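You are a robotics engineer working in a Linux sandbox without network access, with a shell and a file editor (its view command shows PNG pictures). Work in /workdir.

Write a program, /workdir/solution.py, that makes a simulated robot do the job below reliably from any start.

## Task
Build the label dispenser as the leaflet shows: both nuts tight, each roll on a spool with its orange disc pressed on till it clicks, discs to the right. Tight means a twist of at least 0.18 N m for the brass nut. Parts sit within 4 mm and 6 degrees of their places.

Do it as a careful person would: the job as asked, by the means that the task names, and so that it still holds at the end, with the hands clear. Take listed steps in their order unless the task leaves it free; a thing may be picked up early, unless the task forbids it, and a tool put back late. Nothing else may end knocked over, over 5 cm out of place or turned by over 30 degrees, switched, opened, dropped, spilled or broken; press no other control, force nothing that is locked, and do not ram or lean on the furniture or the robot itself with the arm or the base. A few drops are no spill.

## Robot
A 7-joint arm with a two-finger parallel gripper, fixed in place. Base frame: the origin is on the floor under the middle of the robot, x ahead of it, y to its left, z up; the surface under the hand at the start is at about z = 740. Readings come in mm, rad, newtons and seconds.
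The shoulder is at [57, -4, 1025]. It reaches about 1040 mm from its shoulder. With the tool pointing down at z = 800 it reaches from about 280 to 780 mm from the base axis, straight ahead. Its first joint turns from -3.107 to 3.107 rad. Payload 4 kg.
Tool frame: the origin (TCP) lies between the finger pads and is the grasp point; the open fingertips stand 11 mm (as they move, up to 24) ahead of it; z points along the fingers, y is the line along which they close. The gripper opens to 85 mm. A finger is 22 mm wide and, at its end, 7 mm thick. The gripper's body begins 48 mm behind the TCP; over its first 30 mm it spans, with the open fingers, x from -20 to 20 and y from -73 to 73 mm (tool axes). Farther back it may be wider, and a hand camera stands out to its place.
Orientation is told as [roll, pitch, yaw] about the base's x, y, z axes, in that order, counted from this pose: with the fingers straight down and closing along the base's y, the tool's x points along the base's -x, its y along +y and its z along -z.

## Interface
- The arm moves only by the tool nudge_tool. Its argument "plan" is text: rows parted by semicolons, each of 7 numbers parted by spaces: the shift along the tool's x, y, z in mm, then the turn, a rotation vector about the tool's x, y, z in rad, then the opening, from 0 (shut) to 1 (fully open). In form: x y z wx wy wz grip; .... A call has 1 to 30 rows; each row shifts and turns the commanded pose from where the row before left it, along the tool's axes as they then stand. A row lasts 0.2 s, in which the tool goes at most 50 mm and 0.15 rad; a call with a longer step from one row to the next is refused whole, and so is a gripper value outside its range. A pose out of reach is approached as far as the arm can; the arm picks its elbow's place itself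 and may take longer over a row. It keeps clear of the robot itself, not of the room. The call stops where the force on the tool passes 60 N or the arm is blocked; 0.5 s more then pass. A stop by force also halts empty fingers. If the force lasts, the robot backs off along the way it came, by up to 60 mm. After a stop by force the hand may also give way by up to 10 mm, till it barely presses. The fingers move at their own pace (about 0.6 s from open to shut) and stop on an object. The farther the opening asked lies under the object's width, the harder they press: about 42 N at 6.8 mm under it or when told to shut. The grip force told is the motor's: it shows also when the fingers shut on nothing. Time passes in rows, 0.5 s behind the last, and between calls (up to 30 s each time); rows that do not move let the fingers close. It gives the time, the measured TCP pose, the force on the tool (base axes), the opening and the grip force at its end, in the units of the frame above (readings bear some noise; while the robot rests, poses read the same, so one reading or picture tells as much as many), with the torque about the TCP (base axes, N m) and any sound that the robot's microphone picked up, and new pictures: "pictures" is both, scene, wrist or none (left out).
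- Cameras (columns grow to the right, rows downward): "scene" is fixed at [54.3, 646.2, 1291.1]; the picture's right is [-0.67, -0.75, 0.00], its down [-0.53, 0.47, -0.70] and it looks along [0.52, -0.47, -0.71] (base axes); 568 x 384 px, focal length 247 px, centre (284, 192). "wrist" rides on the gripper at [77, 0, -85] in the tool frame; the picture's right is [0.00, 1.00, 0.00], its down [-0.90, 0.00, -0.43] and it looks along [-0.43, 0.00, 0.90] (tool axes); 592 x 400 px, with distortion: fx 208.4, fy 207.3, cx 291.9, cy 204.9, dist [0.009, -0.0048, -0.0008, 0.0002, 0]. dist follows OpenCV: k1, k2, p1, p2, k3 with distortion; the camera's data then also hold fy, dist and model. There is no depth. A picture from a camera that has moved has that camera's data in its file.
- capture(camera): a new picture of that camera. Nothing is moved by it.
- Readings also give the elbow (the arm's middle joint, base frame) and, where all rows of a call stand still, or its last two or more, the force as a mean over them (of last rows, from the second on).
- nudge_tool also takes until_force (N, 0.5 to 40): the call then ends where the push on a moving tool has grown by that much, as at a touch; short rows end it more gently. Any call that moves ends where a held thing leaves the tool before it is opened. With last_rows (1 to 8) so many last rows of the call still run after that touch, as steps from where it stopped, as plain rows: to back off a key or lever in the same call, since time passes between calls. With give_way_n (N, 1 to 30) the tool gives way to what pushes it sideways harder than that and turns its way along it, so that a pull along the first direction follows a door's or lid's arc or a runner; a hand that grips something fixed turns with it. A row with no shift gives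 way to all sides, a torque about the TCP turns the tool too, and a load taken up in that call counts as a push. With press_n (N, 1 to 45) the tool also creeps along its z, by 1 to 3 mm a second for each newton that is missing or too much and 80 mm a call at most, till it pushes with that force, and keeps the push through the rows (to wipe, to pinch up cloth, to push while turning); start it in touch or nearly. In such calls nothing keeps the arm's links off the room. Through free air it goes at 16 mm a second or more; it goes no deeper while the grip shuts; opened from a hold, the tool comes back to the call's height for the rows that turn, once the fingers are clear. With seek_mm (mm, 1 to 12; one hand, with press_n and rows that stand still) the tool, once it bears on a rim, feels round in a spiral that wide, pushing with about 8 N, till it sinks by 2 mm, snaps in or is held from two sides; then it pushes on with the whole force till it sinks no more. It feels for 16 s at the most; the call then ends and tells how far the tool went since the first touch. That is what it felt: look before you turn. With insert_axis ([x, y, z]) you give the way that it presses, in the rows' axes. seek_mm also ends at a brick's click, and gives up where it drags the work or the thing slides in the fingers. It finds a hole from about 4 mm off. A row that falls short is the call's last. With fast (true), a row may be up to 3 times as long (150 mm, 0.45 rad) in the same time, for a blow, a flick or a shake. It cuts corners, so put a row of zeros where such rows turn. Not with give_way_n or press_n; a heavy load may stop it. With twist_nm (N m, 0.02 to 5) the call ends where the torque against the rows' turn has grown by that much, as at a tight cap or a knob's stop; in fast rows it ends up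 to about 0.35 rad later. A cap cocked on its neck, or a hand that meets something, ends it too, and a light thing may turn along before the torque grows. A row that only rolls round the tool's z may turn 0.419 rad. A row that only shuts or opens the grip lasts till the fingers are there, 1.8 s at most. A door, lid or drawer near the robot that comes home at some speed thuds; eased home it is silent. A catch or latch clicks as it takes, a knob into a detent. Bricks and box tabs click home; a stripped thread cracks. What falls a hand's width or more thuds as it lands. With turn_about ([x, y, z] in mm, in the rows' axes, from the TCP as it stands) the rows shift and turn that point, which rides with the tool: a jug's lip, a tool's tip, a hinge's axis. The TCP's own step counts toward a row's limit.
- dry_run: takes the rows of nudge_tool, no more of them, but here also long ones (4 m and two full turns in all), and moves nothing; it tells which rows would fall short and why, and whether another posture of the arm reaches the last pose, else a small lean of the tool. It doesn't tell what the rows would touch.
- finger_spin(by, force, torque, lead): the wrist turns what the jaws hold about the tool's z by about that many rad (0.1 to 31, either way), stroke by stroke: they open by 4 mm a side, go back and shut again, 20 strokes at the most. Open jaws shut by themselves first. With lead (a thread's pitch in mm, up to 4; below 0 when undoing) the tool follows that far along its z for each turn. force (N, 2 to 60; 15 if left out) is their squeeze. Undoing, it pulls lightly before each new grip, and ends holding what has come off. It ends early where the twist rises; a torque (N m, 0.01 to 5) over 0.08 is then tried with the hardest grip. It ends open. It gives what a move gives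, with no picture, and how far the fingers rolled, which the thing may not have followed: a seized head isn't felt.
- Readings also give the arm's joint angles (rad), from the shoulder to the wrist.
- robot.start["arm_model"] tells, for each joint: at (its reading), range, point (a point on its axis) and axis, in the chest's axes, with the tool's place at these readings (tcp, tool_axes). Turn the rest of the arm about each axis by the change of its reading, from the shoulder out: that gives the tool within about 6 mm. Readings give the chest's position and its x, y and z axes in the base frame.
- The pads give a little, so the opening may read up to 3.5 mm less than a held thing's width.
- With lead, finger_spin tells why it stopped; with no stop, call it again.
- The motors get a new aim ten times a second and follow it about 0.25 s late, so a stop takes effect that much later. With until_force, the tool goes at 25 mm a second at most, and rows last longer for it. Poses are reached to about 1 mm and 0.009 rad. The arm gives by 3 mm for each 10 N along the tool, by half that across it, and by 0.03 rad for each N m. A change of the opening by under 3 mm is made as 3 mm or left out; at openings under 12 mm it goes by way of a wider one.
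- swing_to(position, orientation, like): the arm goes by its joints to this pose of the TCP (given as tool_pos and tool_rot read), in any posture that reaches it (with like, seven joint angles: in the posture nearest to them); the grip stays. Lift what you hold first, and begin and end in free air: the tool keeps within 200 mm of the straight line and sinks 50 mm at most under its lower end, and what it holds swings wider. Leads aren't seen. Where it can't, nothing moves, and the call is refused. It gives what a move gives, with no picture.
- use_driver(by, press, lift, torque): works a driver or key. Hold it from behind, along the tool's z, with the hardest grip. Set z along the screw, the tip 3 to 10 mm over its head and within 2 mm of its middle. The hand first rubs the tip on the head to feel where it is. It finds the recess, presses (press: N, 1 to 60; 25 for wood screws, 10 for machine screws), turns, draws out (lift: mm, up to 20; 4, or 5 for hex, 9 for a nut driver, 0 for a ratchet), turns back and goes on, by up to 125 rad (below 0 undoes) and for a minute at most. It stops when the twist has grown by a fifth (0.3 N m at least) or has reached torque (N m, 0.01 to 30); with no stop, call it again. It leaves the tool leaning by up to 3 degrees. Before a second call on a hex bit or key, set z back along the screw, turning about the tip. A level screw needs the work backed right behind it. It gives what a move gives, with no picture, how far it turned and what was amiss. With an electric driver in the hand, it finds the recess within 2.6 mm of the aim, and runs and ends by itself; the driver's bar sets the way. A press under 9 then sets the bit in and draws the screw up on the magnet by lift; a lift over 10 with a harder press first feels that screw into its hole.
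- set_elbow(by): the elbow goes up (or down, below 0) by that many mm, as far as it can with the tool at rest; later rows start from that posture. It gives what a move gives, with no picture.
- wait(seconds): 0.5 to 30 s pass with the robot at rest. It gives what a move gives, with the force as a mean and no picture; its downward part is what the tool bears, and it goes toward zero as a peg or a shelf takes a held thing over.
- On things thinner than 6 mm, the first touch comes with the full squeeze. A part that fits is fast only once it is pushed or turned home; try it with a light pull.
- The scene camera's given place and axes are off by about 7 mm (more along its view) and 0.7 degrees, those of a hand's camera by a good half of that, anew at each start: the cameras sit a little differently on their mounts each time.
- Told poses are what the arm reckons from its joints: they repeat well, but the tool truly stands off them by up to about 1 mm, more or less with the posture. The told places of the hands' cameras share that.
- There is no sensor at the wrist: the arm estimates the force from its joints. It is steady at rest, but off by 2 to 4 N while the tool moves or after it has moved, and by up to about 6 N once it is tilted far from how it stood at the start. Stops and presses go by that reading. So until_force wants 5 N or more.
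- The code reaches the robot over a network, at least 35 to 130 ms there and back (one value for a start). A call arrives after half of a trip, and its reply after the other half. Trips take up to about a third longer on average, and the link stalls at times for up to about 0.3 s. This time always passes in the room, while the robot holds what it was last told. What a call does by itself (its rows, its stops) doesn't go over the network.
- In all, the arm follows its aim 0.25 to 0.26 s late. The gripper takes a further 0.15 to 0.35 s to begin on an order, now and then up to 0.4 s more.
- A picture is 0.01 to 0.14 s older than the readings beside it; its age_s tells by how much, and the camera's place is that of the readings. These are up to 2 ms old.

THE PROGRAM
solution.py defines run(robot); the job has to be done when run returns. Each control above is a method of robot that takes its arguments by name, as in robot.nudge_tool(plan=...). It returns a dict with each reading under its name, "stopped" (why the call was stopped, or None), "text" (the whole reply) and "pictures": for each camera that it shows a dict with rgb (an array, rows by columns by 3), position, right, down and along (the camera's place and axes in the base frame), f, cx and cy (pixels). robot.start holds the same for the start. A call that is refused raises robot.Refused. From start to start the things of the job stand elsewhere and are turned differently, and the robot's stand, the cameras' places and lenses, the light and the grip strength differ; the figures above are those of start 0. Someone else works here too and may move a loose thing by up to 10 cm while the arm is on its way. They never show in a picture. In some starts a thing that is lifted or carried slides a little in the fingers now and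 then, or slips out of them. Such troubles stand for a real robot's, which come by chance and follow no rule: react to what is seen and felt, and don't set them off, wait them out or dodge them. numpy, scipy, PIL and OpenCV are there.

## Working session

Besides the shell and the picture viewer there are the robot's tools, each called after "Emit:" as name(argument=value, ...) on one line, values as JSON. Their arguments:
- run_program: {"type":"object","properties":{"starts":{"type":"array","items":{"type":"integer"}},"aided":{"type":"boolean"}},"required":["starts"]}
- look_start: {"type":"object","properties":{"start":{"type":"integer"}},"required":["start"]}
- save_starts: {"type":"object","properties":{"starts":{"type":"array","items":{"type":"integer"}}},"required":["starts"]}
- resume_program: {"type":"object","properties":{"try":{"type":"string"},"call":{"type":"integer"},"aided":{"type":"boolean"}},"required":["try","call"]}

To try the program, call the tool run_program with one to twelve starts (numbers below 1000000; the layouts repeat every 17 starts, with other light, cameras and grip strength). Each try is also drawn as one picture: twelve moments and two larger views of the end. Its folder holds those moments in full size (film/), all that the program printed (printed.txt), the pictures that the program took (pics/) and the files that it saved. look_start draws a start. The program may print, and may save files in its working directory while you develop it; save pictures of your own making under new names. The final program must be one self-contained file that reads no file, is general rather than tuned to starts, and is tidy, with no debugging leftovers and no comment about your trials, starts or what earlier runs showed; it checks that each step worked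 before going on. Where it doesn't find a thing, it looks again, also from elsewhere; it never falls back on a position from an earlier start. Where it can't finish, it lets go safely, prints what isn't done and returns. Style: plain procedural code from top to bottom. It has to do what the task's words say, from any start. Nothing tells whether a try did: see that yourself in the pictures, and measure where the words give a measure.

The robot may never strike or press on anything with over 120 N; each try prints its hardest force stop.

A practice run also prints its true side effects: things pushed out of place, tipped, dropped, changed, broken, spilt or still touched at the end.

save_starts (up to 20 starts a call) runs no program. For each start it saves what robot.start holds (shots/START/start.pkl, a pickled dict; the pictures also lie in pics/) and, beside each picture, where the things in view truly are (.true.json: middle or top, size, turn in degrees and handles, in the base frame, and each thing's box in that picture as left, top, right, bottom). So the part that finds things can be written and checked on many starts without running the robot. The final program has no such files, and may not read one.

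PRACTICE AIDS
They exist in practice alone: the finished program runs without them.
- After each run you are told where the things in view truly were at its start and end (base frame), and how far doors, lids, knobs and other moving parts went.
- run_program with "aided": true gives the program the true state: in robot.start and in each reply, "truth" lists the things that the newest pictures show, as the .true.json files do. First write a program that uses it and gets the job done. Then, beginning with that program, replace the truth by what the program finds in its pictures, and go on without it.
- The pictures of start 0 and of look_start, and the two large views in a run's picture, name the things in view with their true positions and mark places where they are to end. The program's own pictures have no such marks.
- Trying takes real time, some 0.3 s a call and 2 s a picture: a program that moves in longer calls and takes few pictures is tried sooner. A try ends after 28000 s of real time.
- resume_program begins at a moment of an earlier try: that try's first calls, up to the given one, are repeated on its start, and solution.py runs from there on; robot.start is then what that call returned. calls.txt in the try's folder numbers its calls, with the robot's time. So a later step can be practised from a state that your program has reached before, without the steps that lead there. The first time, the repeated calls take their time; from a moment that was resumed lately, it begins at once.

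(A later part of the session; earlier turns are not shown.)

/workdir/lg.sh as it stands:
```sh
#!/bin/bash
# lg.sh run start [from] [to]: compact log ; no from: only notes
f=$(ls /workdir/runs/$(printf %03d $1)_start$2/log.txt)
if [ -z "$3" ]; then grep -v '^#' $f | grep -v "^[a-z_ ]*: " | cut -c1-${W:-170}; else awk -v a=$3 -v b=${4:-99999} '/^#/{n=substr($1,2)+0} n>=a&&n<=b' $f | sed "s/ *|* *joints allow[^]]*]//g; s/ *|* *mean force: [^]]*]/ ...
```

Emit:
run_program(starts=[35,37,38,39,40,41,42,43,45,46,47,48], aided=true)

```text
start 35: the program ran to its end; ended at 1601 s after 803 calls; force stops 0; side effects: none; picture: runs/021_start35/film.png
truly, at the start (base frame, mm): dispenser base middle [517.0, 366.0, 763.0], turned -46.0 degrees; side plate middle [317.0, 651.0, 769.0], turned -45.0 degrees; side plate middle [327.0, 613.0, 769.0], turned -46.0 degrees; side plate middle [385.0, 601.0, 769.0], turned -49.0 degrees; side plate middle [432.0, 557.0, 769.0], turned -46.0 degrees; locking bar middle [424.0, 290.0, 746.0], turned -44.0 degrees; steel rod middle [379.0, 256.0, 757.0], turned 53.0 degrees; rubber rod middle [353.0, 221.0, 757.0], turned 53.0 degrees; spool middle [577.0, 125.0, 780.0], turned -48.0 degrees; red label roll middle [739.0, 89.0, 760.0], turned -30.0 degrees; spool middle [644.0, 186.0, 780.0], turned -48.0 degrees; yellow label roll middle [851.0, 211.0, 760.0], turned 51.0 degrees; spool middle [710.0, 247.0, 780.0], turned -48.0 degrees; blue label roll middle [668.0, 8.0, 760.0], turned 160.0 degrees; brass nut middle [114.0, 479.0, 747.0], turned 139.0 degrees; brass nut middle [205.0, 343.0, 747.0], turned -55.0 degrees
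truly, at the end (base frame, mm): dispenser base middle [517.0, 366.0, 763.0], turned -46.0 degrees; side plate middle [445.0, 440.0, 777.0], turned -46.0 degrees; side plate middle [493.0, 390.0, 777.0], turned -46.0 degrees; side plate middle [541.0, 341.0, 777.0], turned -46.0 degrees; side plate middle [588.0, 291.0, 777.0], turned -46.0 degrees; locking bar middle [563.0, 409.0, 768.0], turned 134.0 degrees; steel rod middle [474.0, 322.0, 775.0], turned 44.0 degrees; rubber rod middle [491.0, 342.0, 775.0], turned 44.0 degrees; spool middle [473.0, 418.0, 794.0], turned -136.0 degrees; red label roll middle [473.0, 417.0, 793.0], turned 44.0 degrees; spool middle [521.0, 369.0, 794.0], turned -136.0 degrees; yellow label roll middle [521.0, 369.0, 793.0], turned -136.0 degrees; spool middle [569.0, 320.0, 794.0], turned -136.0 degrees; blue label roll middle [569.0, 319.0, 793.0], turned 44.0 degrees; brass nut middle [468.0, 509.0, 781.0], turned -64.0 degrees; clip disc middle [533.0, 356.0, 794.0], turned -136.0 degrees
Trying again: the plate slipped out of the fingers.
Trying again: the red unit does not go in.
Trying again: the blue roll slipped out of the fingers.
The dispenser is built.

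start 37: the program ran to its end; ended at 1341 s after 694 calls; force stops 0; side effects: none; picture: runs/021_start37/film.png
truly, at the start (base frame, mm): dispenser base middle [445.0, 470.0, 763.0], turned -43.0 degrees; side plate middle [227.0, 711.0, 769.0], turned -39.0 degrees; side plate middle [240.0, 657.0, 769.0], turned -47.0 degrees; side plate middle [307.0, 644.0, 769.0], turned -44.0 degrees; side plate middle [317.0, 603.0, 769.0], turned -47.0 degrees; locking bar middle [358.0, 389.0, 746.0], turned -44.0 degrees; steel rod middle [320.0, 297.0, 757.0], turned 53.0 degrees; rubber rod middle [293.0, 262.0, 757.0], turned 53.0 degrees; spool middle [480.0, 203.0, 780.0], turned -47.0 degrees; red label roll middle [628.0, 145.0, 760.0], turned 76.0 degrees; spool middle [546.0, 264.0, 780.0], turned -47.0 degrees; yellow label roll middle [752.0, 173.0, 760.0], turned -76.0 degrees; spool middle [660.0, 299.0, 774.0], turned 91.0 degrees; blue label roll middle [523.0, 77.0, 760.0], turned -66.0 degrees; brass nut middle [141.0, 384.0, 747.0], turned -173.0 degrees; clip disc middle [126.0, 585.0, 748.0], turned 135.0 degrees
truly, at the end (base frame, mm): dispenser base middle [445.0, 470.0, 763.0], turned -43.0 degrees; side plate middle [371.0, 542.0, 777.0], turned -43.0 degrees; side plate middle [421.0, 495.0, 777.0], turned -43.0 degrees; side plate middle [471.0, 447.0, 777.0], turned -43.0 degrees; side plate middle [521.0, 400.0, 777.0], turned -43.0 degrees; locking bar middle [490.0, 518.0, 768.0], turned -43.0 degrees; steel rod middle [404.0, 427.0, 775.0], turned 47.0 degrees; rubber rod middle [422.0, 445.0, 775.0], turned 47.0 degrees; spool middle [400.0, 521.0, 794.0], turned 47.0 degrees; red label roll middle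 [401.0, 520.0, 793.0], turned 47.0 degrees; spool middle [450.0, 474.0, 794.0], turned -133.0 degrees; yellow label roll middle [451.0, 473.0, 793.0], turned -133.0 degrees; spool middle [500.0, 427.0, 794.0], turned 46.0 degrees; blue label roll middle [501.0, 426.0, 793.0], turned 46.0 degrees; brass nut middle [390.0, 611.0, 781.0], turned -157.0 degrees; clip disc middle [513.0, 414.0, 794.0], turned 46.0 degrees
Trying again: the disc has been moved.
The dispenser is built.

start 38: the program ran to its end; ended at 1372 s after 711 calls; force stops 0; side effects: none; picture: runs/021_start38/film.png
truly, at the start (base frame, mm): dispenser base middle [473.0, 342.0, 763.0], turned -44.0 degrees; side plate middle [262.0, 626.0, 769.0], turned -47.0 degrees; side plate middle [285.0, 573.0, 769.0], turned -62.0 degrees; side plate middle [348.0, 561.0, 769.0], turned -45.0 degrees; side plate middle [352.0, 502.0, 769.0], turned -57.0 degrees; locking bar middle [366.0, 241.0, 746.0], turned -47.0 degrees; steel rod middle [331.0, 203.0, 757.0], turned 41.0 degrees; rubber rod middle [298.0, 174.0, 757.0], turned 41.0 degrees; spool middle [559.0, 67.0, 774.0], turned 39.0 degrees; red label roll middle [722.0, 18.0, 760.0], turned 155.0 degrees; spool middle [625.0, 131.0, 773.0], turned -67.0 degrees; yellow label roll middle [789.0, 193.0, 760.0], turned -159.0 degrees; spool middle [652.0, 236.0, 780.0], turned -44.0 degrees; blue label roll middle [602.0, -41.0, 760.0], turned -137.0 degrees; brass nut middle [95.0, 402.0, 747.0], turned 95.0 degrees; brass nut middle [170.0, 326.0, 747.0], turned -134.0 degrees
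truly, at the end (base frame, mm): dispenser base middle [473.0, 343.0, 763.0], turned -44.0 degrees; side plate middle [399.0, 415.0, 777.0], turned -44.0 degrees; side plate middle [448.0, 366.0, 777.0], turned -45.0 degrees; side plate middle [497.0, 318.0, 777.0], turned -45.0 degrees; side plate middle [547.0, 270.0, 777.0], turned -45.0 degrees; locking bar middle [518.0, 387.0, 768.0], turned 136.0 degrees; steel rod middle [432.0, 297.0, 775.0], turned 46.0 degrees; rubber rod middle [448.0, 318.0, 775.0], turned 46.0 degrees; spool middle [427.0, 393.0, 794.0], turned 45.0 degrees; red label roll middle [428.0, 393.0, 793.0], turned 45.0 degrees; spool middle [477.0, 346.0, 794.0], turned -135.0 degrees; yellow label roll middle [477.0, 346.0, 793.0], turned 45.0 degrees; spool middle [526.0, 298.0, 794.0], turned -135.0 degrees; blue label roll middle [526.0, 297.0, 793.0], turned 45.0 degrees; brass nut middle [616.0, 293.0, 781.0], turned 82.0 degrees; brass nut middle [420.0, 484.0, 781.0], turned -90.0 degrees
Trying again: the nut slipped out of the fingers.
The dispenser is built.

start 39: the program ran to its end; ended at 1343 s after 664 calls; force stops 0; side effects: none; picture: runs/021_start39/film.png
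truly, at the start (base frame, mm): dispenser base middle [522.0, 472.0, 763.0], turned -39.0 degrees; side plate middle [299.0, 698.0, 769.0], turned -48.0 degrees; side plate middle [343.0, 678.0, 769.0], turned -43.0 degrees; side plate middle [361.0, 633.0, 769.0], turned -47.0 degrees; side plate middle [388.0, 603.0, 769.0], turned -47.0 degrees; locking bar middle [403.0, 373.0, 746.0], turned -41.0 degrees; steel rod middle [361.0, 337.0, 757.0], turned 49.0 degrees; rubber rod middle [332.0, 304.0, 757.0], turned 49.0 degrees; spool middle [602.0, 218.0, 780.0], turned -41.0 degrees; red label roll middle [762.0, 188.0, 760.0], turned -57.0 degrees; spool middle [660.0, 286.0, 780.0], turned -41.0 degrees; yellow label roll middle [856.0, 358.0, 760.0], turned -43.0 degrees; spool middle [719.0, 354.0, 780.0], turned -41.0 degrees; blue label roll middle [725.0, 112.0, 760.0], turned 35.0 degrees; brass nut middle [158.0, 539.0, 747.0], turned 132.0 degrees; brass nut middle [187.0, 435.0, 747.0], turned -46.0 degrees
truly, at the end (base frame, mm): dispenser base middle [522.0, 472.0, 763.0], turned -39.0 degrees; side plate middle [443.0, 538.0, 777.0], turned -39.0 degrees; side plate middle [496.0, 494.0, 777.0], turned -39.0 degrees; side plate middle [549.0, 451.0, 777.0], turned -39.0 degrees; side plate middle [602.0, 407.0, 777.0], turned -39.0 degrees; locking bar middle [563.0, 522.0, 768.0], turned -39.0 degrees; steel rod middle [485.0, 425.0, 775.0], turned 51.0 degrees; rubber rod middle [500.0, 446.0, 775.0], turned 51.0 degrees; spool middle [474.0, 520.0, 794.0], turned -129.0 degrees; red label roll middle [475.0, 519.0, 793.0], turned -129.0 degrees; spool middle [527.0, 476.0, 794.0], turned -129.0 degrees; yellow label roll middle [528.0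, 476.0, 793.0], turned -129.0 degrees; spool middle [580.0, 433.0, 794.0], turned -129.0 degrees; blue label roll middle [581.0, 432.0, 793.0], turned 51.0 degrees; brass nut middle [456.0, 609.0, 781.0], turned 56.0 degrees; brass nut middle [669.0, 435.0, 781.0], turned -159.0 degrees
The dispenser is built.

start 40: the program ran to its end; ended at 1196 s after 628 calls; force stops 0; side effects: none; picture: runs/021_start40/film.png
truly, at the start (base frame, mm): dispenser base middle [381.0, 451.0, 763.0], turned -43.0 degrees; side plate middle [132.0, 703.0, 769.0], turned -36.0 degrees; side plate middle [205.0, 695.0, 769.0], turned -58.0 degrees; side plate middle [204.0, 623.0, 769.0], turned -47.0 degrees; side plate middle [231.0, 568.0, 769.0], turned -44.0 degrees; locking bar middle [298.0, 359.0, 746.0], turned -45.0 degrees; steel rod middle [260.0, 300.0, 757.0], turned 49.0 degrees; rubber rod middle [231.0, 267.0, 757.0], turned 49.0 degrees; spool middle [426.0, 206.0, 780.0], turned -46.0 degrees; red label roll middle [648.0, 136.0, 760.0], turned 141.0 degrees; spool middle [491.0, 268.0, 780.0], turned -46.0 degrees; yellow label roll middle [732.0, 355.0, 760.0], turned 100.0 degrees; spool middle [556.0, 331.0, 780.0], turned -46.0 degrees; blue label roll middle [490.0, 129.0, 760.0], turned 30.0 degrees; brass nut middle [-36.0, 536.0, 747.0], turned -56.0 degrees; brass nut middle [102.0, 411.0, 747.0], turned 15.0 degrees
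truly, at the end (base frame, mm): dispenser base middle [381.0, 451.0, 763.0], turned -43.0 degrees; side plate middle [306.0, 522.0, 777.0], turned -44.0 degrees; side plate middle [356.0, 475.0, 777.0], turned -43.0 degrees; side plate middle [406.0, 427.0, 777.0], turned -43.0 degrees; side plate middle [457.0, 380.0, 777.0], turned -43.0 degrees; locking bar middle [425.0, 497.0, 768.0], turned -43.0 degrees; steel rod middle [339.0, 407.0, 775.0], turned 47.0 degrees; rubber rod middle [357.0, 426.0, 775.0], turned 47.0 degrees; spool middle [335.0, 501.0, 794.0], turned -133.0 degrees; red label roll middle [336.0, 500.0, 793.0], turned 47.0 degrees; spool middle [386.0, 454.0, 794.0], turned -134.0 degrees; yellow label roll middle [387.0, 454.0, 793.0], turned 47.0 degrees; spool middle [436.0, 407.0, 794.0], turned -133.0 degrees; blue label roll middle [436.0, 406.0, 793.0], turned -133.0 degrees; brass nut middle [525.0, 403.0, 781.0], turned -82.0 degrees; brass nut middle [326.0, 591.0, 781.0], turned 39.0 degrees
The dispenser is built.

start 41: the program ran to its end; ended at 1196 s after 636 calls; force stops 0; side effects: none; picture: runs/021_start41/film.png
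truly, at the start (base frame, mm): dispenser base middle [550.0, 1.0, 763.0], turned -88.0 degrees; side plate middle [524.0, 338.0, 769.0], turned -89.0 degrees; side plate middle [524.0, 292.0, 769.0], turned -99.0 degrees; side plate middle [529.0, 250.0, 769.0], turned -90.0 degrees; side plate middle [537.0, 201.0, 769.0], turned -83.0 degrees; locking bar middle [403.0, 10.0, 746.0], turned -91.0 degrees; steel rod middle [330.0, 27.0, 757.0], turned -6.0 degrees; rubber rod middle [287.0, 31.0, 757.0], turned -6.0 degrees; spool middle [437.0, -214.0, 780.0], turned -87.0 degrees; red label roll middle [448.0, -327.0, 760.0], turned 163.0 degrees; spool middle [527.0, -210.0, 780.0], turned -87.0 degrees; yellow label roll middle [721.0, -183.0, 760.0], turned -94.0 degrees; spool middle [596.0, -321.0, 773.0], turned 168.0 degrees; blue label roll middle [325.0, -360.0, 760.0], turned 103.0 degrees; brass nut middle [318.0, 294.0, 747.0], turned 121.0 degrees; brass nut middle [282.0, 234.0, 747.0], turned 131.0 degrees
truly, at the end (base frame, mm): dispenser base middle [549.0, 0.0, 763.0], turned -88.0 degrees; side plate middle [545.0, 104.0, 777.0], turned -88.0 degrees; side plate middle [548.0, 35.0, 777.0], turned -88.0 degrees; side plate middle [550.0, -34.0, 777.0], turned -88.0 degrees; side plate middle [553.0, -103.0, 777.0], turned -88.0 degrees; locking bar middle [613.0, 2.0, 768.0], turned 92.0 degrees; steel rod middle [487.0, 1.0, 775.0], turned 2.0 degrees; rubber rod middle [514.0, 0.0, 775.0], turned -178.0 degrees; spool middle [551.0, 69.0, 794.0], turned 2.0 degrees; red label roll middle [551.0, 68.0, 793.0], turned -178.0 degrees; spool middle [553.0, 0.0, 794.0], turned -178.0 degrees; yellow label roll middle [553.0, -1.0, 793.0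], turned -178.0 degrees; spool middle [556.0, -68.0, 794.0], turned 3.0 degrees; blue label roll middle [556.0, -69.0, 793.0], turned 3.0 degrees; brass nut middle [609.0, 139.0, 781.0], turned -116.0 degrees; clip disc middle [557.0, -85.0, 794.0], turned 3.0 degrees
The dispenser is built.

start 42: the program ran to its end; ended at 1259 s after 663 calls; force stops 0; side effects: none; picture: runs/021_start42/film.png
truly, at the start (base frame, mm): dispenser base middle [462.0, 382.0, 763.0], turned -46.0 degrees; side plate middle [266.0, 659.0, 769.0], turned -46.0 degrees; side plate middle [267.0, 600.0, 769.0], turned -46.0 degrees; side plate middle [276.0, 547.0, 769.0], turned -49.0 degrees; side plate middle [306.0, 521.0, 769.0], turned -44.0 degrees; locking bar middle [368.0, 295.0, 746.0], turned -43.0 degrees; steel rod middle [277.0, 270.0, 757.0], turned 45.0 degrees; rubber rod middle [246.0, 239.0, 757.0], turned 45.0 degrees; spool middle [511.0, 135.0, 780.0], turned -46.0 degrees; red label roll middle [663.0, 110.0, 760.0], turned -21.0 degrees; spool middle [576.0, 198.0, 780.0], turned -46.0 degrees; yellow label roll middle [773.0, 191.0, 760.0], turned -82.0 degrees; spool middle [641.0, 260.0, 780.0], turned -46.0 degrees; blue label roll middle [638.0, 18.0, 760.0], turned 142.0 degrees; brass nut middle [66.0, 366.0, 747.0], turned -91.0 degrees; brass nut middle [146.0, 364.0, 747.0], turned -117.0 degrees
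truly, at the end (base frame, mm): dispenser base middle [462.0, 382.0, 763.0], turned -47.0 degrees; side plate middle [392.0, 457.0, 777.0], turned -47.0 degrees; side plate middle [439.0, 407.0, 777.0], turned -47.0 degrees; side plate middle [486.0, 356.0, 777.0], turned -47.0 degrees; side plate middle [534.0, 307.0, 777.0], turned -46.0 degrees; locking bar middle [508.0, 426.0, 768.0], turned 134.0 degrees; steel rod middle [418.0, 340.0, 775.0], turned 43.0 degrees; rubber rod middle [437.0, 358.0, 775.0], turned 44.0 degrees; spool middle [419.0, 434.0, 794.0], turned 44.0 degrees; red label roll middle [420.0, 433.0, 793.0], turned -136.0 degrees; spool middle [467.0, 384.0, 794.0], turned -137.0 degrees; yellow label roll middle [468.0, 383.0, 793.0], turned -137.0 degrees; spool middle [513.0, 335.0, 794.0], turned -136.0 degrees; blue label roll middle [514.0, 334.0, 793.0], turned 44.0 degrees; brass nut middle [414.0, 525.0, 781.0], turned -111.0 degrees; clip disc middle [479.0, 371.0, 794.0], turned 43.0 degrees
Trying again: the nut has been moved.
The dispenser is built.

start 43: the program ran to its end; ended at 1317 s after 674 calls; force stops 0; side effects: none; picture: runs/021_start43/film.png
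truly, at the start (base frame, mm): dispenser base middle [520.0, 49.0, 763.0], turned -92.0 degrees; side plate middle [534.0, 400.0, 769.0], turned -90.0 degrees; side plate middle [673.0, 337.0, 769.0], turned -96.0 degrees; side plate middle [538.0, 287.0, 769.0], turned -92.0 degrees; side plate middle [566.0, 241.0, 769.0], turned -94.0 degrees; locking bar middle [658.0, -20.0, 746.0], turned 89.0 degrees; steel rod middle [373.0, 117.0, 757.0], turned 4.0 degrees; rubber rod middle [329.0, 114.0, 757.0], turned 4.0 degrees; spool middle [390.0, -162.0, 780.0], turned -88.0 degrees; red label roll middle [525.0, -252.0, 760.0], turned -29.0 degrees; spool middle [480.0, -159.0, 780.0], turned -88.0 degrees; yellow label roll middle [689.0, -272.0, 760.0], turned 96.0 degrees; spool middle [570.0, -157.0, 780.0], turned -88.0 degrees; blue label roll middle [428.0, -251.0, 760.0], turned -20.0 degrees; brass nut middle [304.0, 403.0, 747.0], turned -58.0 degrees; brass nut middle [266.0, 174.0, 747.0], turned -73.0 degrees
truly, at the end (base frame, mm): dispenser base middle [520.0, 49.0, 763.0], turned -92.0 degrees; side plate middle [524.0, 153.0, 777.0], turned -92.0 degrees; side plate middle [521.0, 84.0, 777.0], turned -92.0 degrees; side plate middle [518.0, 15.0, 777.0], turned -92.0 degrees; side plate middle [515.0, -54.0, 777.0], turned -92.0 degrees; locking bar middle [583.0, 46.0, 768.0], turned 88.0 degrees; steel rod middle [458.0, 44.0, 781.0], turned 166.0 degrees; rubber rod middle [485.0, 50.0, 775.0], turned 177.0 degrees; spool middle [528.0, 117.0, 794.0], turned 178.0 degrees; red label roll middle [527.0, 117.0, 793.0], turned 178.0 degrees; spool middle [525.0, 48.0, 794.0], turned 178.0 degrees; yellow label roll middle [524.0, 47.0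, 793.0], turned -2.0 degrees; spool middle [522.0, -21.0, 794.0], turned 178.0 degrees; blue label roll middle [522.0, -21.0, 793.0], turned -2.0 degrees; brass nut middle [590.0, 183.0, 781.0], turned -99.0 degrees; clip disc middle [521.0, -38.0, 794.0], turned 177.0 degrees
Trying again: the steel rod is not where it was.
The dispenser is built.

start 45: the program ran to its end; ended at 1144 s after 587 calls; force stops 0; side effects: none; picture: runs/021_start45/film.png
truly, at the start (base frame, mm): dispenser base middle [562.0, 438.0, 763.0], turned -43.0 degrees; side plate middle [350.0, 694.0, 769.0], turned -37.0 degrees; side plate middle [383.0, 653.0, 769.0], turned -46.0 degrees; side plate middle [377.0, 585.0, 769.0], turned -50.0 degrees; side plate middle [429.0, 575.0, 769.0], turned -43.0 degrees; locking bar middle [474.0, 317.0, 746.0], turned -43.0 degrees; steel rod middle [423.0, 281.0, 757.0], turned 37.0 degrees; rubber rod middle [388.0, 254.0, 757.0], turned 37.0 degrees; spool middle [623.0, 169.0, 780.0], turned -43.0 degrees; red label roll middle [784.0, 129.0, 760.0], turned 25.0 degrees; spool middle [685.0, 234.0, 780.0], turned -43.0 degrees; yellow label roll middle [817.0, 223.0, 760.0], turned -145.0 degrees; spool middle [747.0, 299.0, 780.0], turned -43.0 degrees; blue label roll middle [752.0, 31.0, 760.0], turned 130.0 degrees; brass nut middle [154.0, 488.0, 747.0], turned 89.0 degrees; brass nut middle [256.0, 378.0, 747.0], turned 22.0 degrees
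truly, at the end (base frame, mm): dispenser base middle [563.0, 439.0, 763.0], turned -43.0 degrees; side plate middle [487.0, 510.0, 777.0], turned -43.0 degrees; side plate middle [538.0, 463.0, 777.0], turned -43.0 degrees; side plate middle [588.0, 416.0, 777.0], turned -43.0 degrees; side plate middle [637.0, 368.0, 777.0], turned -43.0 degrees; locking bar middle [607.0, 485.0, 768.0], turned -43.0 degrees; steel rod middle [521.0, 394.0, 775.0], turned 47.0 degrees; rubber rod middle [538.0, 413.0, 775.0], turned 47.0 degrees; spool middle [517.0, 490.0, 794.0], turned 47.0 degrees; red label roll middle [518.0, 489.0, 793.0], turned 47.0 degrees; spool middle [687.0, 235.0, 780.0], turned -43.0 degrees; yellow label roll middle [687.0, 235.0, 779.0], turned -131.0 degrees; spool middle [748.0, 300.0, 780.0], turned -43.0 degrees; blue label roll middle [752.0, 31.0, 760.0], turned 130.0 degrees; brass nut middle [706.0, 392.0, 781.0], turned -34.0 degrees; brass nut middle [507.0, 579.0, 781.0], turned 46.0 degrees
Trying again: the disc is not in its place.
Giving up: the yellow roll is nowhere to be seen.
Not done: the yellow roll, the blue roll, the last check.

start 46: the program ran to its end; ended at 1615 s after 801 calls; force stops 0; side effects: none; picture: runs/021_start46/film.png
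truly, at the start (base frame, mm): dispenser base middle [372.0, 505.0, 763.0], turned -45.0 degrees; side plate middle [189.0, 828.0, 769.0], turned -51.0 degrees; side plate middle [174.0, 748.0, 769.0], turned -43.0 degrees; side plate middle [225.0, 712.0, 769.0], turned -52.0 degrees; side plate middle [250.0, 663.0, 769.0], turned -56.0 degrees; locking bar middle [263.0, 442.0, 746.0], turned -45.0 degrees; steel rod middle [218.0, 401.0, 757.0], turned 44.0 degrees; rubber rod middle [186.0, 371.0, 757.0], turned 44.0 degrees; spool middle [468.0, 204.0, 773.0], turned 173.0 degrees; red label roll middle [598.0, 261.0, 760.0], turned -57.0 degrees; spool middle [516.0, 348.0, 780.0], turned -50.0 degrees; yellow label roll middle [742.0, 362.0, 760.0], turned 23.0 degrees; spool middle [634.0, 425.0, 775.0], turned -54.0 degrees; blue label roll middle [566.0, 169.0, 760.0], turned -82.0 degrees; brass nut middle [37.0, 545.0, 747.0], turned -39.0 degrees; brass nut middle [75.0, 489.0, 747.0], turned 76.0 degrees
truly, at the end (base frame, mm): dispenser base middle [372.0, 504.0, 763.0], turned -45.0 degrees; side plate middle [299.0, 578.0, 777.0], turned -45.0 degrees; side plate middle [349.0, 529.0, 777.0], turned -45.0 degrees; side plate middle [397.0, 480.0, 777.0], turned -45.0 degrees; side plate middle [445.0, 431.0, 777.0], turned -45.0 degrees; locking bar middle [418.0, 549.0, 768.0], turned -45.0 degrees; steel rod middle [328.0, 462.0, 775.0], turned 45.0 degrees; rubber rod middle [348.0, 480.0, 775.0], turned 45.0 degrees; spool middle [426.0, 458.0, 794.0], turned 45.0 degrees; red label roll middle [329.0, 555.0, 793.0], turned -135.0 degrees; spool middle [378.0, 508.0, 794.0], turned -135.0 degrees; yellow label roll middle [378.0,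 507.0, 793.0], turned -135.0 degrees; spool middle [328.0, 556.0, 794.0], turned -135.0 degrees; blue label roll middle [426.0, 457.0, 793.0], turned -135.0 degrees; brass nut middle [514.0, 452.0, 781.0], turned -167.0 degrees; brass nut middle [321.0, 646.0, 781.0], turned 46.0 degrees
Trying again: the plate is not where it was.
Trying again: the nut has been moved.
The dispenser is built.

start 47: the program ran to its end; ended at 1363 s after 714 calls; force stops 0; side effects: none; picture: runs/021_start47/film.png
truly, at the start (base frame, mm): dispenser base middle [536.0, 460.0, 763.0], turned -44.0 degrees; side plate middle [275.0, 690.0, 769.0], turned -43.0 degrees; side plate middle [319.0, 672.0, 769.0], turned -35.0 degrees; side plate middle [361.0, 626.0, 769.0], turned -42.0 degrees; side plate middle [408.0, 605.0, 769.0], turned -53.0 degrees; locking bar middle [404.0, 422.0, 746.0], turned -45.0 degrees; steel rod middle [370.0, 331.0, 757.0], turned 51.0 degrees; rubber rod middle [342.0, 297.0, 757.0], turned 51.0 degrees; spool middle [570.0, 169.0, 780.0], turned -40.0 degrees; red label roll middle [729.0, 212.0, 760.0], turned 46.0 degrees; spool middle [628.0, 238.0, 780.0], turned -40.0 degrees; yellow label roll middle [819.0, 249.0, 760.0], turned -164.0 degrees; spool middle [808.0, 400.0, 773.0], turned 100.0 degrees; blue label roll middle [682.0, 121.0, 760.0], turned 28.0 degrees; brass nut middle [102.0, 517.0, 747.0], turned 135.0 degrees; brass nut middle [171.0, 437.0, 747.0], turned -3.0 degrees
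truly, at the end (base frame, mm): dispenser base middle [536.0, 460.0, 763.0], turned -44.0 degrees; side plate middle [461.0, 531.0, 777.0], turned -44.0 degrees; side plate middle [511.0, 483.0, 777.0], turned -44.0 degrees; side plate middle [561.0, 436.0, 777.0], turned -44.0 degrees; side plate middle [611.0, 389.0, 777.0], turned -43.0 degrees; locking bar middle [580.0, 506.0, 768.0], turned -44.0 degrees; steel rod middle [493.0, 416.0, 775.0], turned 47.0 degrees; rubber rod middle [512.0, 434.0, 775.0], turned 47.0 degrees; spool middle [490.0, 510.0, 794.0], turned -133.0 degrees; red label roll middle [491.0, 509.0, 793.0], turned 47.0 degrees; spool middle [540.0, 462.0, 794.0], turned -134.0 degrees; yellow label roll middle [541.0, 461.0, 793.0], turned -134.0 degrees; spool middle [590.0, 415.0, 794.0], turned 47.0 degrees; blue label roll middle [590.0, 415.0, 793.0], turned 47.0 degrees; brass nut middle [679.0, 412.0, 781.0], turned 2.0 degrees; brass nut middle [481.0, 601.0, 781.0], turned -87.0 degrees
Trying again: the nut slipped out of the fingers.
The dispenser is built.

start 48: the program ran to its end; ended at 1459 s after 758 calls; force stops 0; side effects: none; picture: runs/021_start48/film.png
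truly, at the start (base frame, mm): dispenser base middle [432.0, 426.0, 763.0], turned -50.0 degrees; side plate middle [174.0, 678.0, 769.0], turned -45.0 degrees; side plate middle [222.0, 656.0, 769.0], turned -54.0 degrees; side plate middle [249.0, 604.0, 769.0], turned -52.0 degrees; side plate middle [305.0, 579.0, 769.0], turned -50.0 degrees; locking bar middle [309.0, 358.0, 746.0], turned -47.0 degrees; steel rod middle [275.0, 291.0, 757.0], turned 50.0 degrees; rubber rod middle [247.0, 258.0, 757.0], turned 50.0 degrees; spool middle [475.0, 145.0, 780.0], turned -46.0 degrees; red label roll middle [655.0, 88.0, 760.0], turned 123.0 degrees; spool middle [539.0, 208.0, 780.0], turned -46.0 degrees; yellow label roll middle [680.0, 183.0, 760.0], turned -115.0 degrees; spool middle [604.0, 270.0, 780.0], turned -46.0 degrees; blue label roll middle [547.0, 95.0, 760.0], turned -66.0 degrees; brass nut middle [26.0, 514.0, 747.0], turned 130.0 degrees; brass nut middle [86.0, 424.0, 747.0], turned 96.0 degrees
truly, at the end (base frame, mm): dispenser base middle [432.0, 427.0, 763.0], turned -50.0 degrees; side plate middle [410.0, 453.0, 777.0], turned -50.0 degrees; side plate middle [364.0, 505.0, 777.0], turned -50.0 degrees; side plate middle [454.0, 400.0, 777.0], turned -50.0 degrees; side plate middle [499.0, 347.0, 777.0], turned -50.0 degrees; locking bar middle [481.0, 469.0, 768.0], turned -50.0 degrees; steel rod middle [385.0, 387.0, 775.0], turned 40.0 degrees; rubber rod middle [405.0, 404.0, 775.0], turned 40.0 degrees; spool middle [391.0, 482.0, 794.0], turned -139.0 degrees; red label roll middle [392.0, 481.0, 793.0], turned 41.0 degrees; spool middle [435.0, 429.0, 794.0], turned -141.0 degrees; yellow label roll middle [436.0,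 429.0, 793.0], turned -141.0 degrees; spool middle [479.0, 377.0, 794.0], turned -140.0 degrees; blue label roll middle [480.0, 376.0, 793.0], turned -140.0 degrees; brass nut middle [569.0, 364.0, 781.0], turned -3.0 degrees; brass nut middle [392.0, 572.0, 781.0], turned 114.0 degrees
Trying again: the plate slipped out of the fingers.
Trying again: the plate slipped out of the fingers.
Trying again: the disc has been moved.
The dispenser is built.
```

```bash
cd /workdir; ./lg.sh 21 43 | awk '/DONE the nuts/{f=1} f' | grep -v "^DONE" | cut -c1-170 | head -60;  ./lg.sh 21 43 | tail -12
```

```text
take rubber rod [328.81 114.13 757.    93.94] cost 3.7 w 10.0 tilt 16
again rubber rod [ 0.28 -0.55  0.    0.03] 0.58
again rubber rod [ 0.51 -0.1   0.   -0.06] 0.64
width 10.0
   in hand rubber rod [-0.6   0.37  0.  ] 0.62 | [-2.21  0.5   2.97] 2.5 0.61 px 0.3
follow base [-0.03  0.48  0.   -0.12] 0.68
seated 0.44
follow base [-0.39  0.17  0.    0.18] 0.59
confirm rubber rod [ 0.58  0.48 -0.47] 0.44 | [ 2.12  2.88 -3.78] [-0.69  2.79  1.25] 0.4
take steel rod [371.15 116.79 757.    93.99] cost 4.2 w 10.0 tilt 14
again steel rod [ 0.7  -2.69  0.   -0.46] 0.33
locate steel rod 0.36 [-0.96  0.39 -5.02] 3
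   hint 0.36 [371.56 112.84 762.82] 4
   hint 0.36 [371.56 112.79 762.82] 4
   hint 0.34 [371.88 109.32 763.74] 4
located steel rod 0.36 [370.83 115.81 751.89] 93 3 loose
TRUTH [(373, 117, 757, 4, 90), (485, 50, 775, 177, 90)]
TROUBLE the steel rod is not where it was
again base [ 0.07 -1.03  0.   -0.11] 0.4
again holder [-0.11 -0.07  0.    0.04] 0.76
  check rubber rod 0.4 [ 0.08 -0.06  0.   -0.06] False
  check steel rod 0.29 [-2.34 -1.87  0.   -1.32] True
locate steel rod 0.0 [  4.92  -7.7  -10.69] 3
   hint 0.34 [371.1  120.45 761.78] 0
   hint 0.33 [371.6  113.11 763.64] 3
   hint 0.33 [371.59 113.19 763.6 ] 3
located steel rod 0.33 [368.67 119.17 756.67] 95 2 loose
TRUTH [(373, 117, 757, 4, 90), (485, 50, 775, 177, 90)]
take steel rod [368.67 119.18 756.75  95.18] cost 4.2 w 10.0 tilt 12
again steel rod [-1.11 -2.34  0.    0.74] 0.26
locate steel rod 0.3 [4.52 0.18 0.35] 1
   hint 0.32 [371.61 111.97 764.22] 3
   hint 0.3 [371.06 118.64 764.14] 3
   hint 0.27 [377.66 110.43 778.93] 11
located steel rod 0.3 [368.08 123.67 756.88] 95 3 loose
TRUTH [(373, 117, 757, 4, 90), (485, 50, 775, 177, 90)]
again steel rod [-1.49  1.33  0.    0.12] 0.29
width 10.0
   in hand steel rod [-0.29  0.11 -0.  ] 0.57 | [-3.13  0.19  3.99] 4.1 0.55 px 0.5
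follow base [-0.   -0.06  0.    0.06] 0.58
seated 6.4
pushed 6.3
follow base [ 0.09 -0.    0.    0.07] 0.56
confirm steel rod [ 0.57  0.84 -1.85] 0.51 | [-2.61  1.91 -7.19] [ 2.56 -0.3  -0.86] 0.54
take red roll [ 524.65 -252.15  740.      0.  ] cost 0.8 w 51.6 tilt 0
again red roll [ 0.41 -0.15  0.    0.  ] 0.86
again red roll [0.18 0.4  0.   0.  ] 0.81
width 52.0
   in hand red roll [0.23 0.37 0.25] 0.9 | [0.31 0.38 0.19] 0.2 0.92 px 0.1
follow holder [ 0.54 -0.28  0.    0.01] 0.71
seated -0.55
follow holder [-0.56 -0.09  0.   -0.38] 0.61
confirm red roll [ 0.51 -0.35 -0.07] 0.84 | [ 0.61 -0.36 -0.04] [-0.03 -0.24  1.89] 0.83
take disc [ 342.69 -258.01  740.      0.  ] cost 3.9 w 57.0 tilt 0
again disc [-0.17 -0.64  0.    0.  ] 0.57
again disc [1.37 0.47 0.   0.  ] 0.6
width 57.6
   in hand disc [1.98 0.47 0.  ] 0.56 | [ 2.2   0.54 -0.34] -0.2 0.59 px 0.3
follow holder [0.16 0.3  0.   0.05] 0.67
seated 0.41
  check red unit 0.24 [ 0.   -1.16  0.   -0.4 ] False
  check yellow unit 0.34 [ 0.15 -1.13  0.   -0.52] False
  check blue unit 0.28 [-0.04 -0.89  0.    0.32] False
locate steel rod 0.0 [ 1.83 -1.86 -7.99] 1
   snug 0.28
   hint 0.31 [456.76  41.45 794.68] 0
   hint 0.31 [456.81  47.3  793.48] 1
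   hint 0.31 [456.78  46.97 793.43] 1
located steel rod 0.38 [457.61  52.22 774.61] -92 0 on
TRUTH [(458, 44, 781, 166, 93), (485, 50, 775, 177, 90)]
DONE the last check
real 1848 cpu 133
```

```bash
cd /workdir; ./lg.sh 21 45 | awk '/take yellow roll/{f=1} f' | grep -v "^DONE" | cut -c1-170 | head -70
```

```text
take yellow roll [816.84 222.87 740.     0.  ] cost 1.3 w 51.6 tilt 22
again yellow roll [-0.19  0.03  0.    0.  ] 0.62
again yellow roll [-0.07  0.11  0.    0.  ] 0.52
width 51.7
   in hand yellow roll [0.51 0.15 0.09] 0.87 | [0.55 0.15 0.05] 0.3 0.87 px 0.2
follow holder [0.67 0.17 0.   0.59] 0.79
seated -0.19
follow holder [-0.41 -0.12  0.    0.  ] 0.55
confirm yellow roll [ 0.86  0.22 -0.43] 0.63 | [-0.36  0.35 -0.57] [0.22 1.95 1.6 ] 0.74
take disc [320.49 459.07 740.     0.  ] cost 2.7 w 57.0 tilt 0
again disc [0.5 0.6 0.  0. ] 0.71
again disc [0.06 0.61 0.   0.  ] 0.67
width 57.4
   in hand disc [-0.75  0.44  0.  ] 0.45 | [-3.04  0.3   1.72] 0.4 0.65 px 2.5
SLID
follow holder [0.56 0.28 0.   0.11] 0.59
seated 17.71
pushed 7.31
follow holder [ 0.59 -0.18  0.    0.06] 0.51
confirm disc [ 1.88 -0.73  2.58] 0.48 | [ 2.33 -0.75  8.11] [0.59 0.51 1.3 ] 0.81
locate disc 0.75 [ 0.28 -0.08  5.06] 3
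   snug 0.36
located disc 0.75 [687.17 233.95 803.76] 47 3 loose
TRUTH []
TROUBLE the disc is not in its place
again base [-0.25 -0.08  0.    0.19] 0.34
again holder [-0.52  0.32  0.   -0.39] 0.76
  check yellow roll 0.0 [1.   0.96 0.   0.  ] True
  check disc 0.76 [-0.1   0.45  0.    0.  ] True
  check steel rod 0.31 [-0.88 -0.71  0.   -1.54] False
  check red unit 0.23 [ 1.98 -0.5   0.    0.19] False
locate yellow roll 0.0 [ 1.44 -0.58 -1.89] 4
   snug 0.0
   hint 0.05 [704.56 363.35 782.85] 86
   hint 0.03 [706.09 349.84 795.61] 92
   hint 0.02 [685.3  359.47 791.12] 99
   hint 0.04 [693.07 376.   787.87] 33
   hint 0.04 [650.09 260.19 773.46] 19
   hint 0.04 [652.44 259.29 788.95] 91
STOPPED the yellow roll is nowhere to be seen
real 1602 cpu 62
```

```bash
cd /workdir; sed -n 20,60p dev.py; cat sh.py; grep -n "PIC\|steel rod" runs/021_start43/log.txt | awk '/take steel/{f=1} f' | head -60 | cut -c1-110 | grep -v inspect
```

```text
    cv2.imwrite(f, np.vstack([np.hstack(ims[i:i+cols]) for i in range(0, len(ims), cols)]))
def one(name): return [(name, np.eye(4))]
def at(x, y, z, yaw=0): return pose((x, y, z), np.radians(yaw)*Z)
def xyz(T): return np.r_[T[:3, 3], np.degrees(heading(T[:3, 0]))]
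def tune(name, make, P, cases, steps=(0.8, 0.4, 0.2, 0.1), spread=(1, 1, 0, 0, 0, 0)):
    """cases: [views, T, others]"""
    P = dict(P)
    def score(P):
        SHAPES[name] = make(**P); tot = 0; n = 0
        for views, T, others in cases:
            for v in views:
                s = scan(v, one(name), T, 3, others)
                if s: tot += (s['strength']*np.exp(-0.5*(s['offset']/0.6)**2)).max(1).sum(); n += len(s['at'])
        return tot/n
    for st in steps:
        SHAPES[name] = make(**P)
        for c in cases: c[1], q = fit(c[0], one(name), c[1], spread, others=c[2], reach=4)
        best = score(P)
        for rep in range(2):
            for k in P:
                for d in (st, -st):
                    while True:
                        Q = dict(P); Q[k] = round(Q[k] + d, 2); s = score(Q)
                        if s > best: best, P = s, Q
                        else: break
    SHAPES[name] = make(**P); print(name, round(best, 3), P, [xyz(c[1]) for c in cases]); return P
import json, time
def truth(s): return json.load(open(f'/workdir/shots/{s % 17}/pics/000_scene.true.json'))['things']
def shots(run, start=''):
    f = open(sorted(glob.glob(f'/workdir/runs/{int(run):03d}_start{start if start != "" else "*"}/shots.pkl'))[0], 'rb'); o = []
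    while True:
        try: o.append(pickle.load(f))
        except EOFError: return o
def vw(s):
    S['eye'] = s['state'].get('eye', pose((76.6, 0, -84.3), -0.4451 * Y) @ pose(turn=np.pi / 2 * Z))
    return make_view(s['pic'], s['width'])
log = print
def plain(s, sc=1.0, t=''):
    return label(cv2.resize((255*(s['pic']['rgb'][:, :, ::-1]/255.)**0.75).astype('uint8'), None, fx=sc, fy=sc, interpolation=cv2.INTER_AREA if sc < 1 else cv2.INTER_CUBIC), t)
import sys
from dev import *
# sh.py run start scale cols idx...
sh = shots(sys.argv[1], sys.argv[2]); idx = [int(i) for i in sys.argv[5:]] or range(len(sh))
out([plain(sh[i], float(sys.argv[3]), f"{i} {sh[i]['name'][-40:]}") for i in idx], int(sys.argv[4]))
581:take steel rod [371.15 116.79 757.    93.99] cost 4.2 w 10.0 tilt 14
584:#415 fit_rods>fit_part>take>approach>look_from>look PIC 51
585:again steel rod [ 0.7  -2.69  0.   -0.46] 0.33
587:#417 fit_rods>fit_part>take>approach>locate>look_round>look_from>look PIC 52
589:#419 fit_rods>fit_part>take>approach>locate>look_round>look_from>look PIC 53
591:#421 fit_rods>fit_part>take>approach>locate>look_round>look_from>look PIC 54
592:locate steel rod 0.36 [-0.96  0.39 -5.02] 3
596:located steel rod 0.36 [370.83 115.81 751.89] 93 3 loose
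598:TROUBLE the steel rod is not where it was
621:  check steel rod 0.29 [-2.34 -1.87  0.   -1.32] True
629:locate steel rod 0.0 [  4.92  -7.7  -10.69] 3
639:located steel rod 0.33 [368.67 119.17 756.67] 95 2 loose
644:take steel rod [368.67 119.18 756.75  95.18] cost 4.2 w 10.0 tilt 12
646:#455 fit_rods>fit_part>take>approach>look_from>look PIC 69
647:again steel rod [-1.11 -2.34  0.    0.74] 0.26
649:#457 fit_rods>fit_part>take>approach>locate>look_round>look_from>look PIC 70
651:#459 fit_rods>fit_part>take>approach>locate>look_round>look_from>look PIC 71
653:#461 fit_rods>fit_part>take>approach>locate>look_round>look_from>look PIC 72
654:locate steel rod 0.3 [4.52 0.18 0.35] 1
658:located steel rod 0.3 [368.08 123.67 756.88] 95 3 loose
662:#464 fit_rods>fit_part>take>approach>look PIC 73
663:again steel rod [-1.49  1.33  0.    0.12] 0.29
669:#469 fit_rods>fit_part>insert>bring>look PIC 74
670:   in hand steel rod [-0.29  0.11 -0.  ] 0.57 | [-3.13  0.19  3.99] 4.1 0.55 px 0.5
681:#477 fit_rods>fit_part>confirm>look_from>look PIC 75
683:confirm steel rod [ 0.57  0.84 -1.85] 0.51 | [-2.61  1.91 -7.19] [ 2.56 -0.3  -0.86] 0.54
687:#479 fit_roll>load_spool>fit_part>take>approach>look_from>look PIC 76
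691:#482 fit_roll>load_spool>fit_part>take>approach>look PIC 77
697:#486 fit_roll>load_spool>fit_part>insert>bring>look PIC 78
707:#493 fit_roll>load_spool>fit_part>confirm>look_from>look PIC 79
712:#495 fit_roll>load_spool>fit_part>take>approach>look_from>look PIC 80
716:#498 fit_roll>load_spool>fit_part>take>approach>look PIC 81
722:#502 fit_roll>load_spool>fit_part>insert>bring>look PIC 82
732:#509 fit_roll>load_spool>fit_part>confirm>look_from>look PIC 83
745:#517 fit_roll>fit_part>take>approach>look_from>look PIC 84
750:#521 fit_roll>fit_part>take>approach>look PIC 85
757:#526 fit_roll>fit_part>insert>bring>look PIC 86
767:#533 fit_roll>fit_part>confirm>look_from>look PIC 87
773:#535 fit_roll>load_spool>fit_part>take>approach>look_from>look PIC 88
777:#538 fit_roll>load_spool>fit_part>take>approach>look PIC 89
783:#542 fit_roll>load_spool>fit_part>insert>bring>look PIC 90
793:#549 fit_roll>load_spool>fit_part>confirm>look_from>look PIC 91
799:#552 fit_roll>load_spool>fit_part>take>approach>look_from>look PIC 92
803:#555 fit_roll>load_spool>fit_part>take>approach>look PIC 93
809:#559 fit_roll>load_spool>fit_part>insert>bring>look PIC 94
820:#566 fit_roll>load_spool>fit_part>confirm>look_from>look PIC 95
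```

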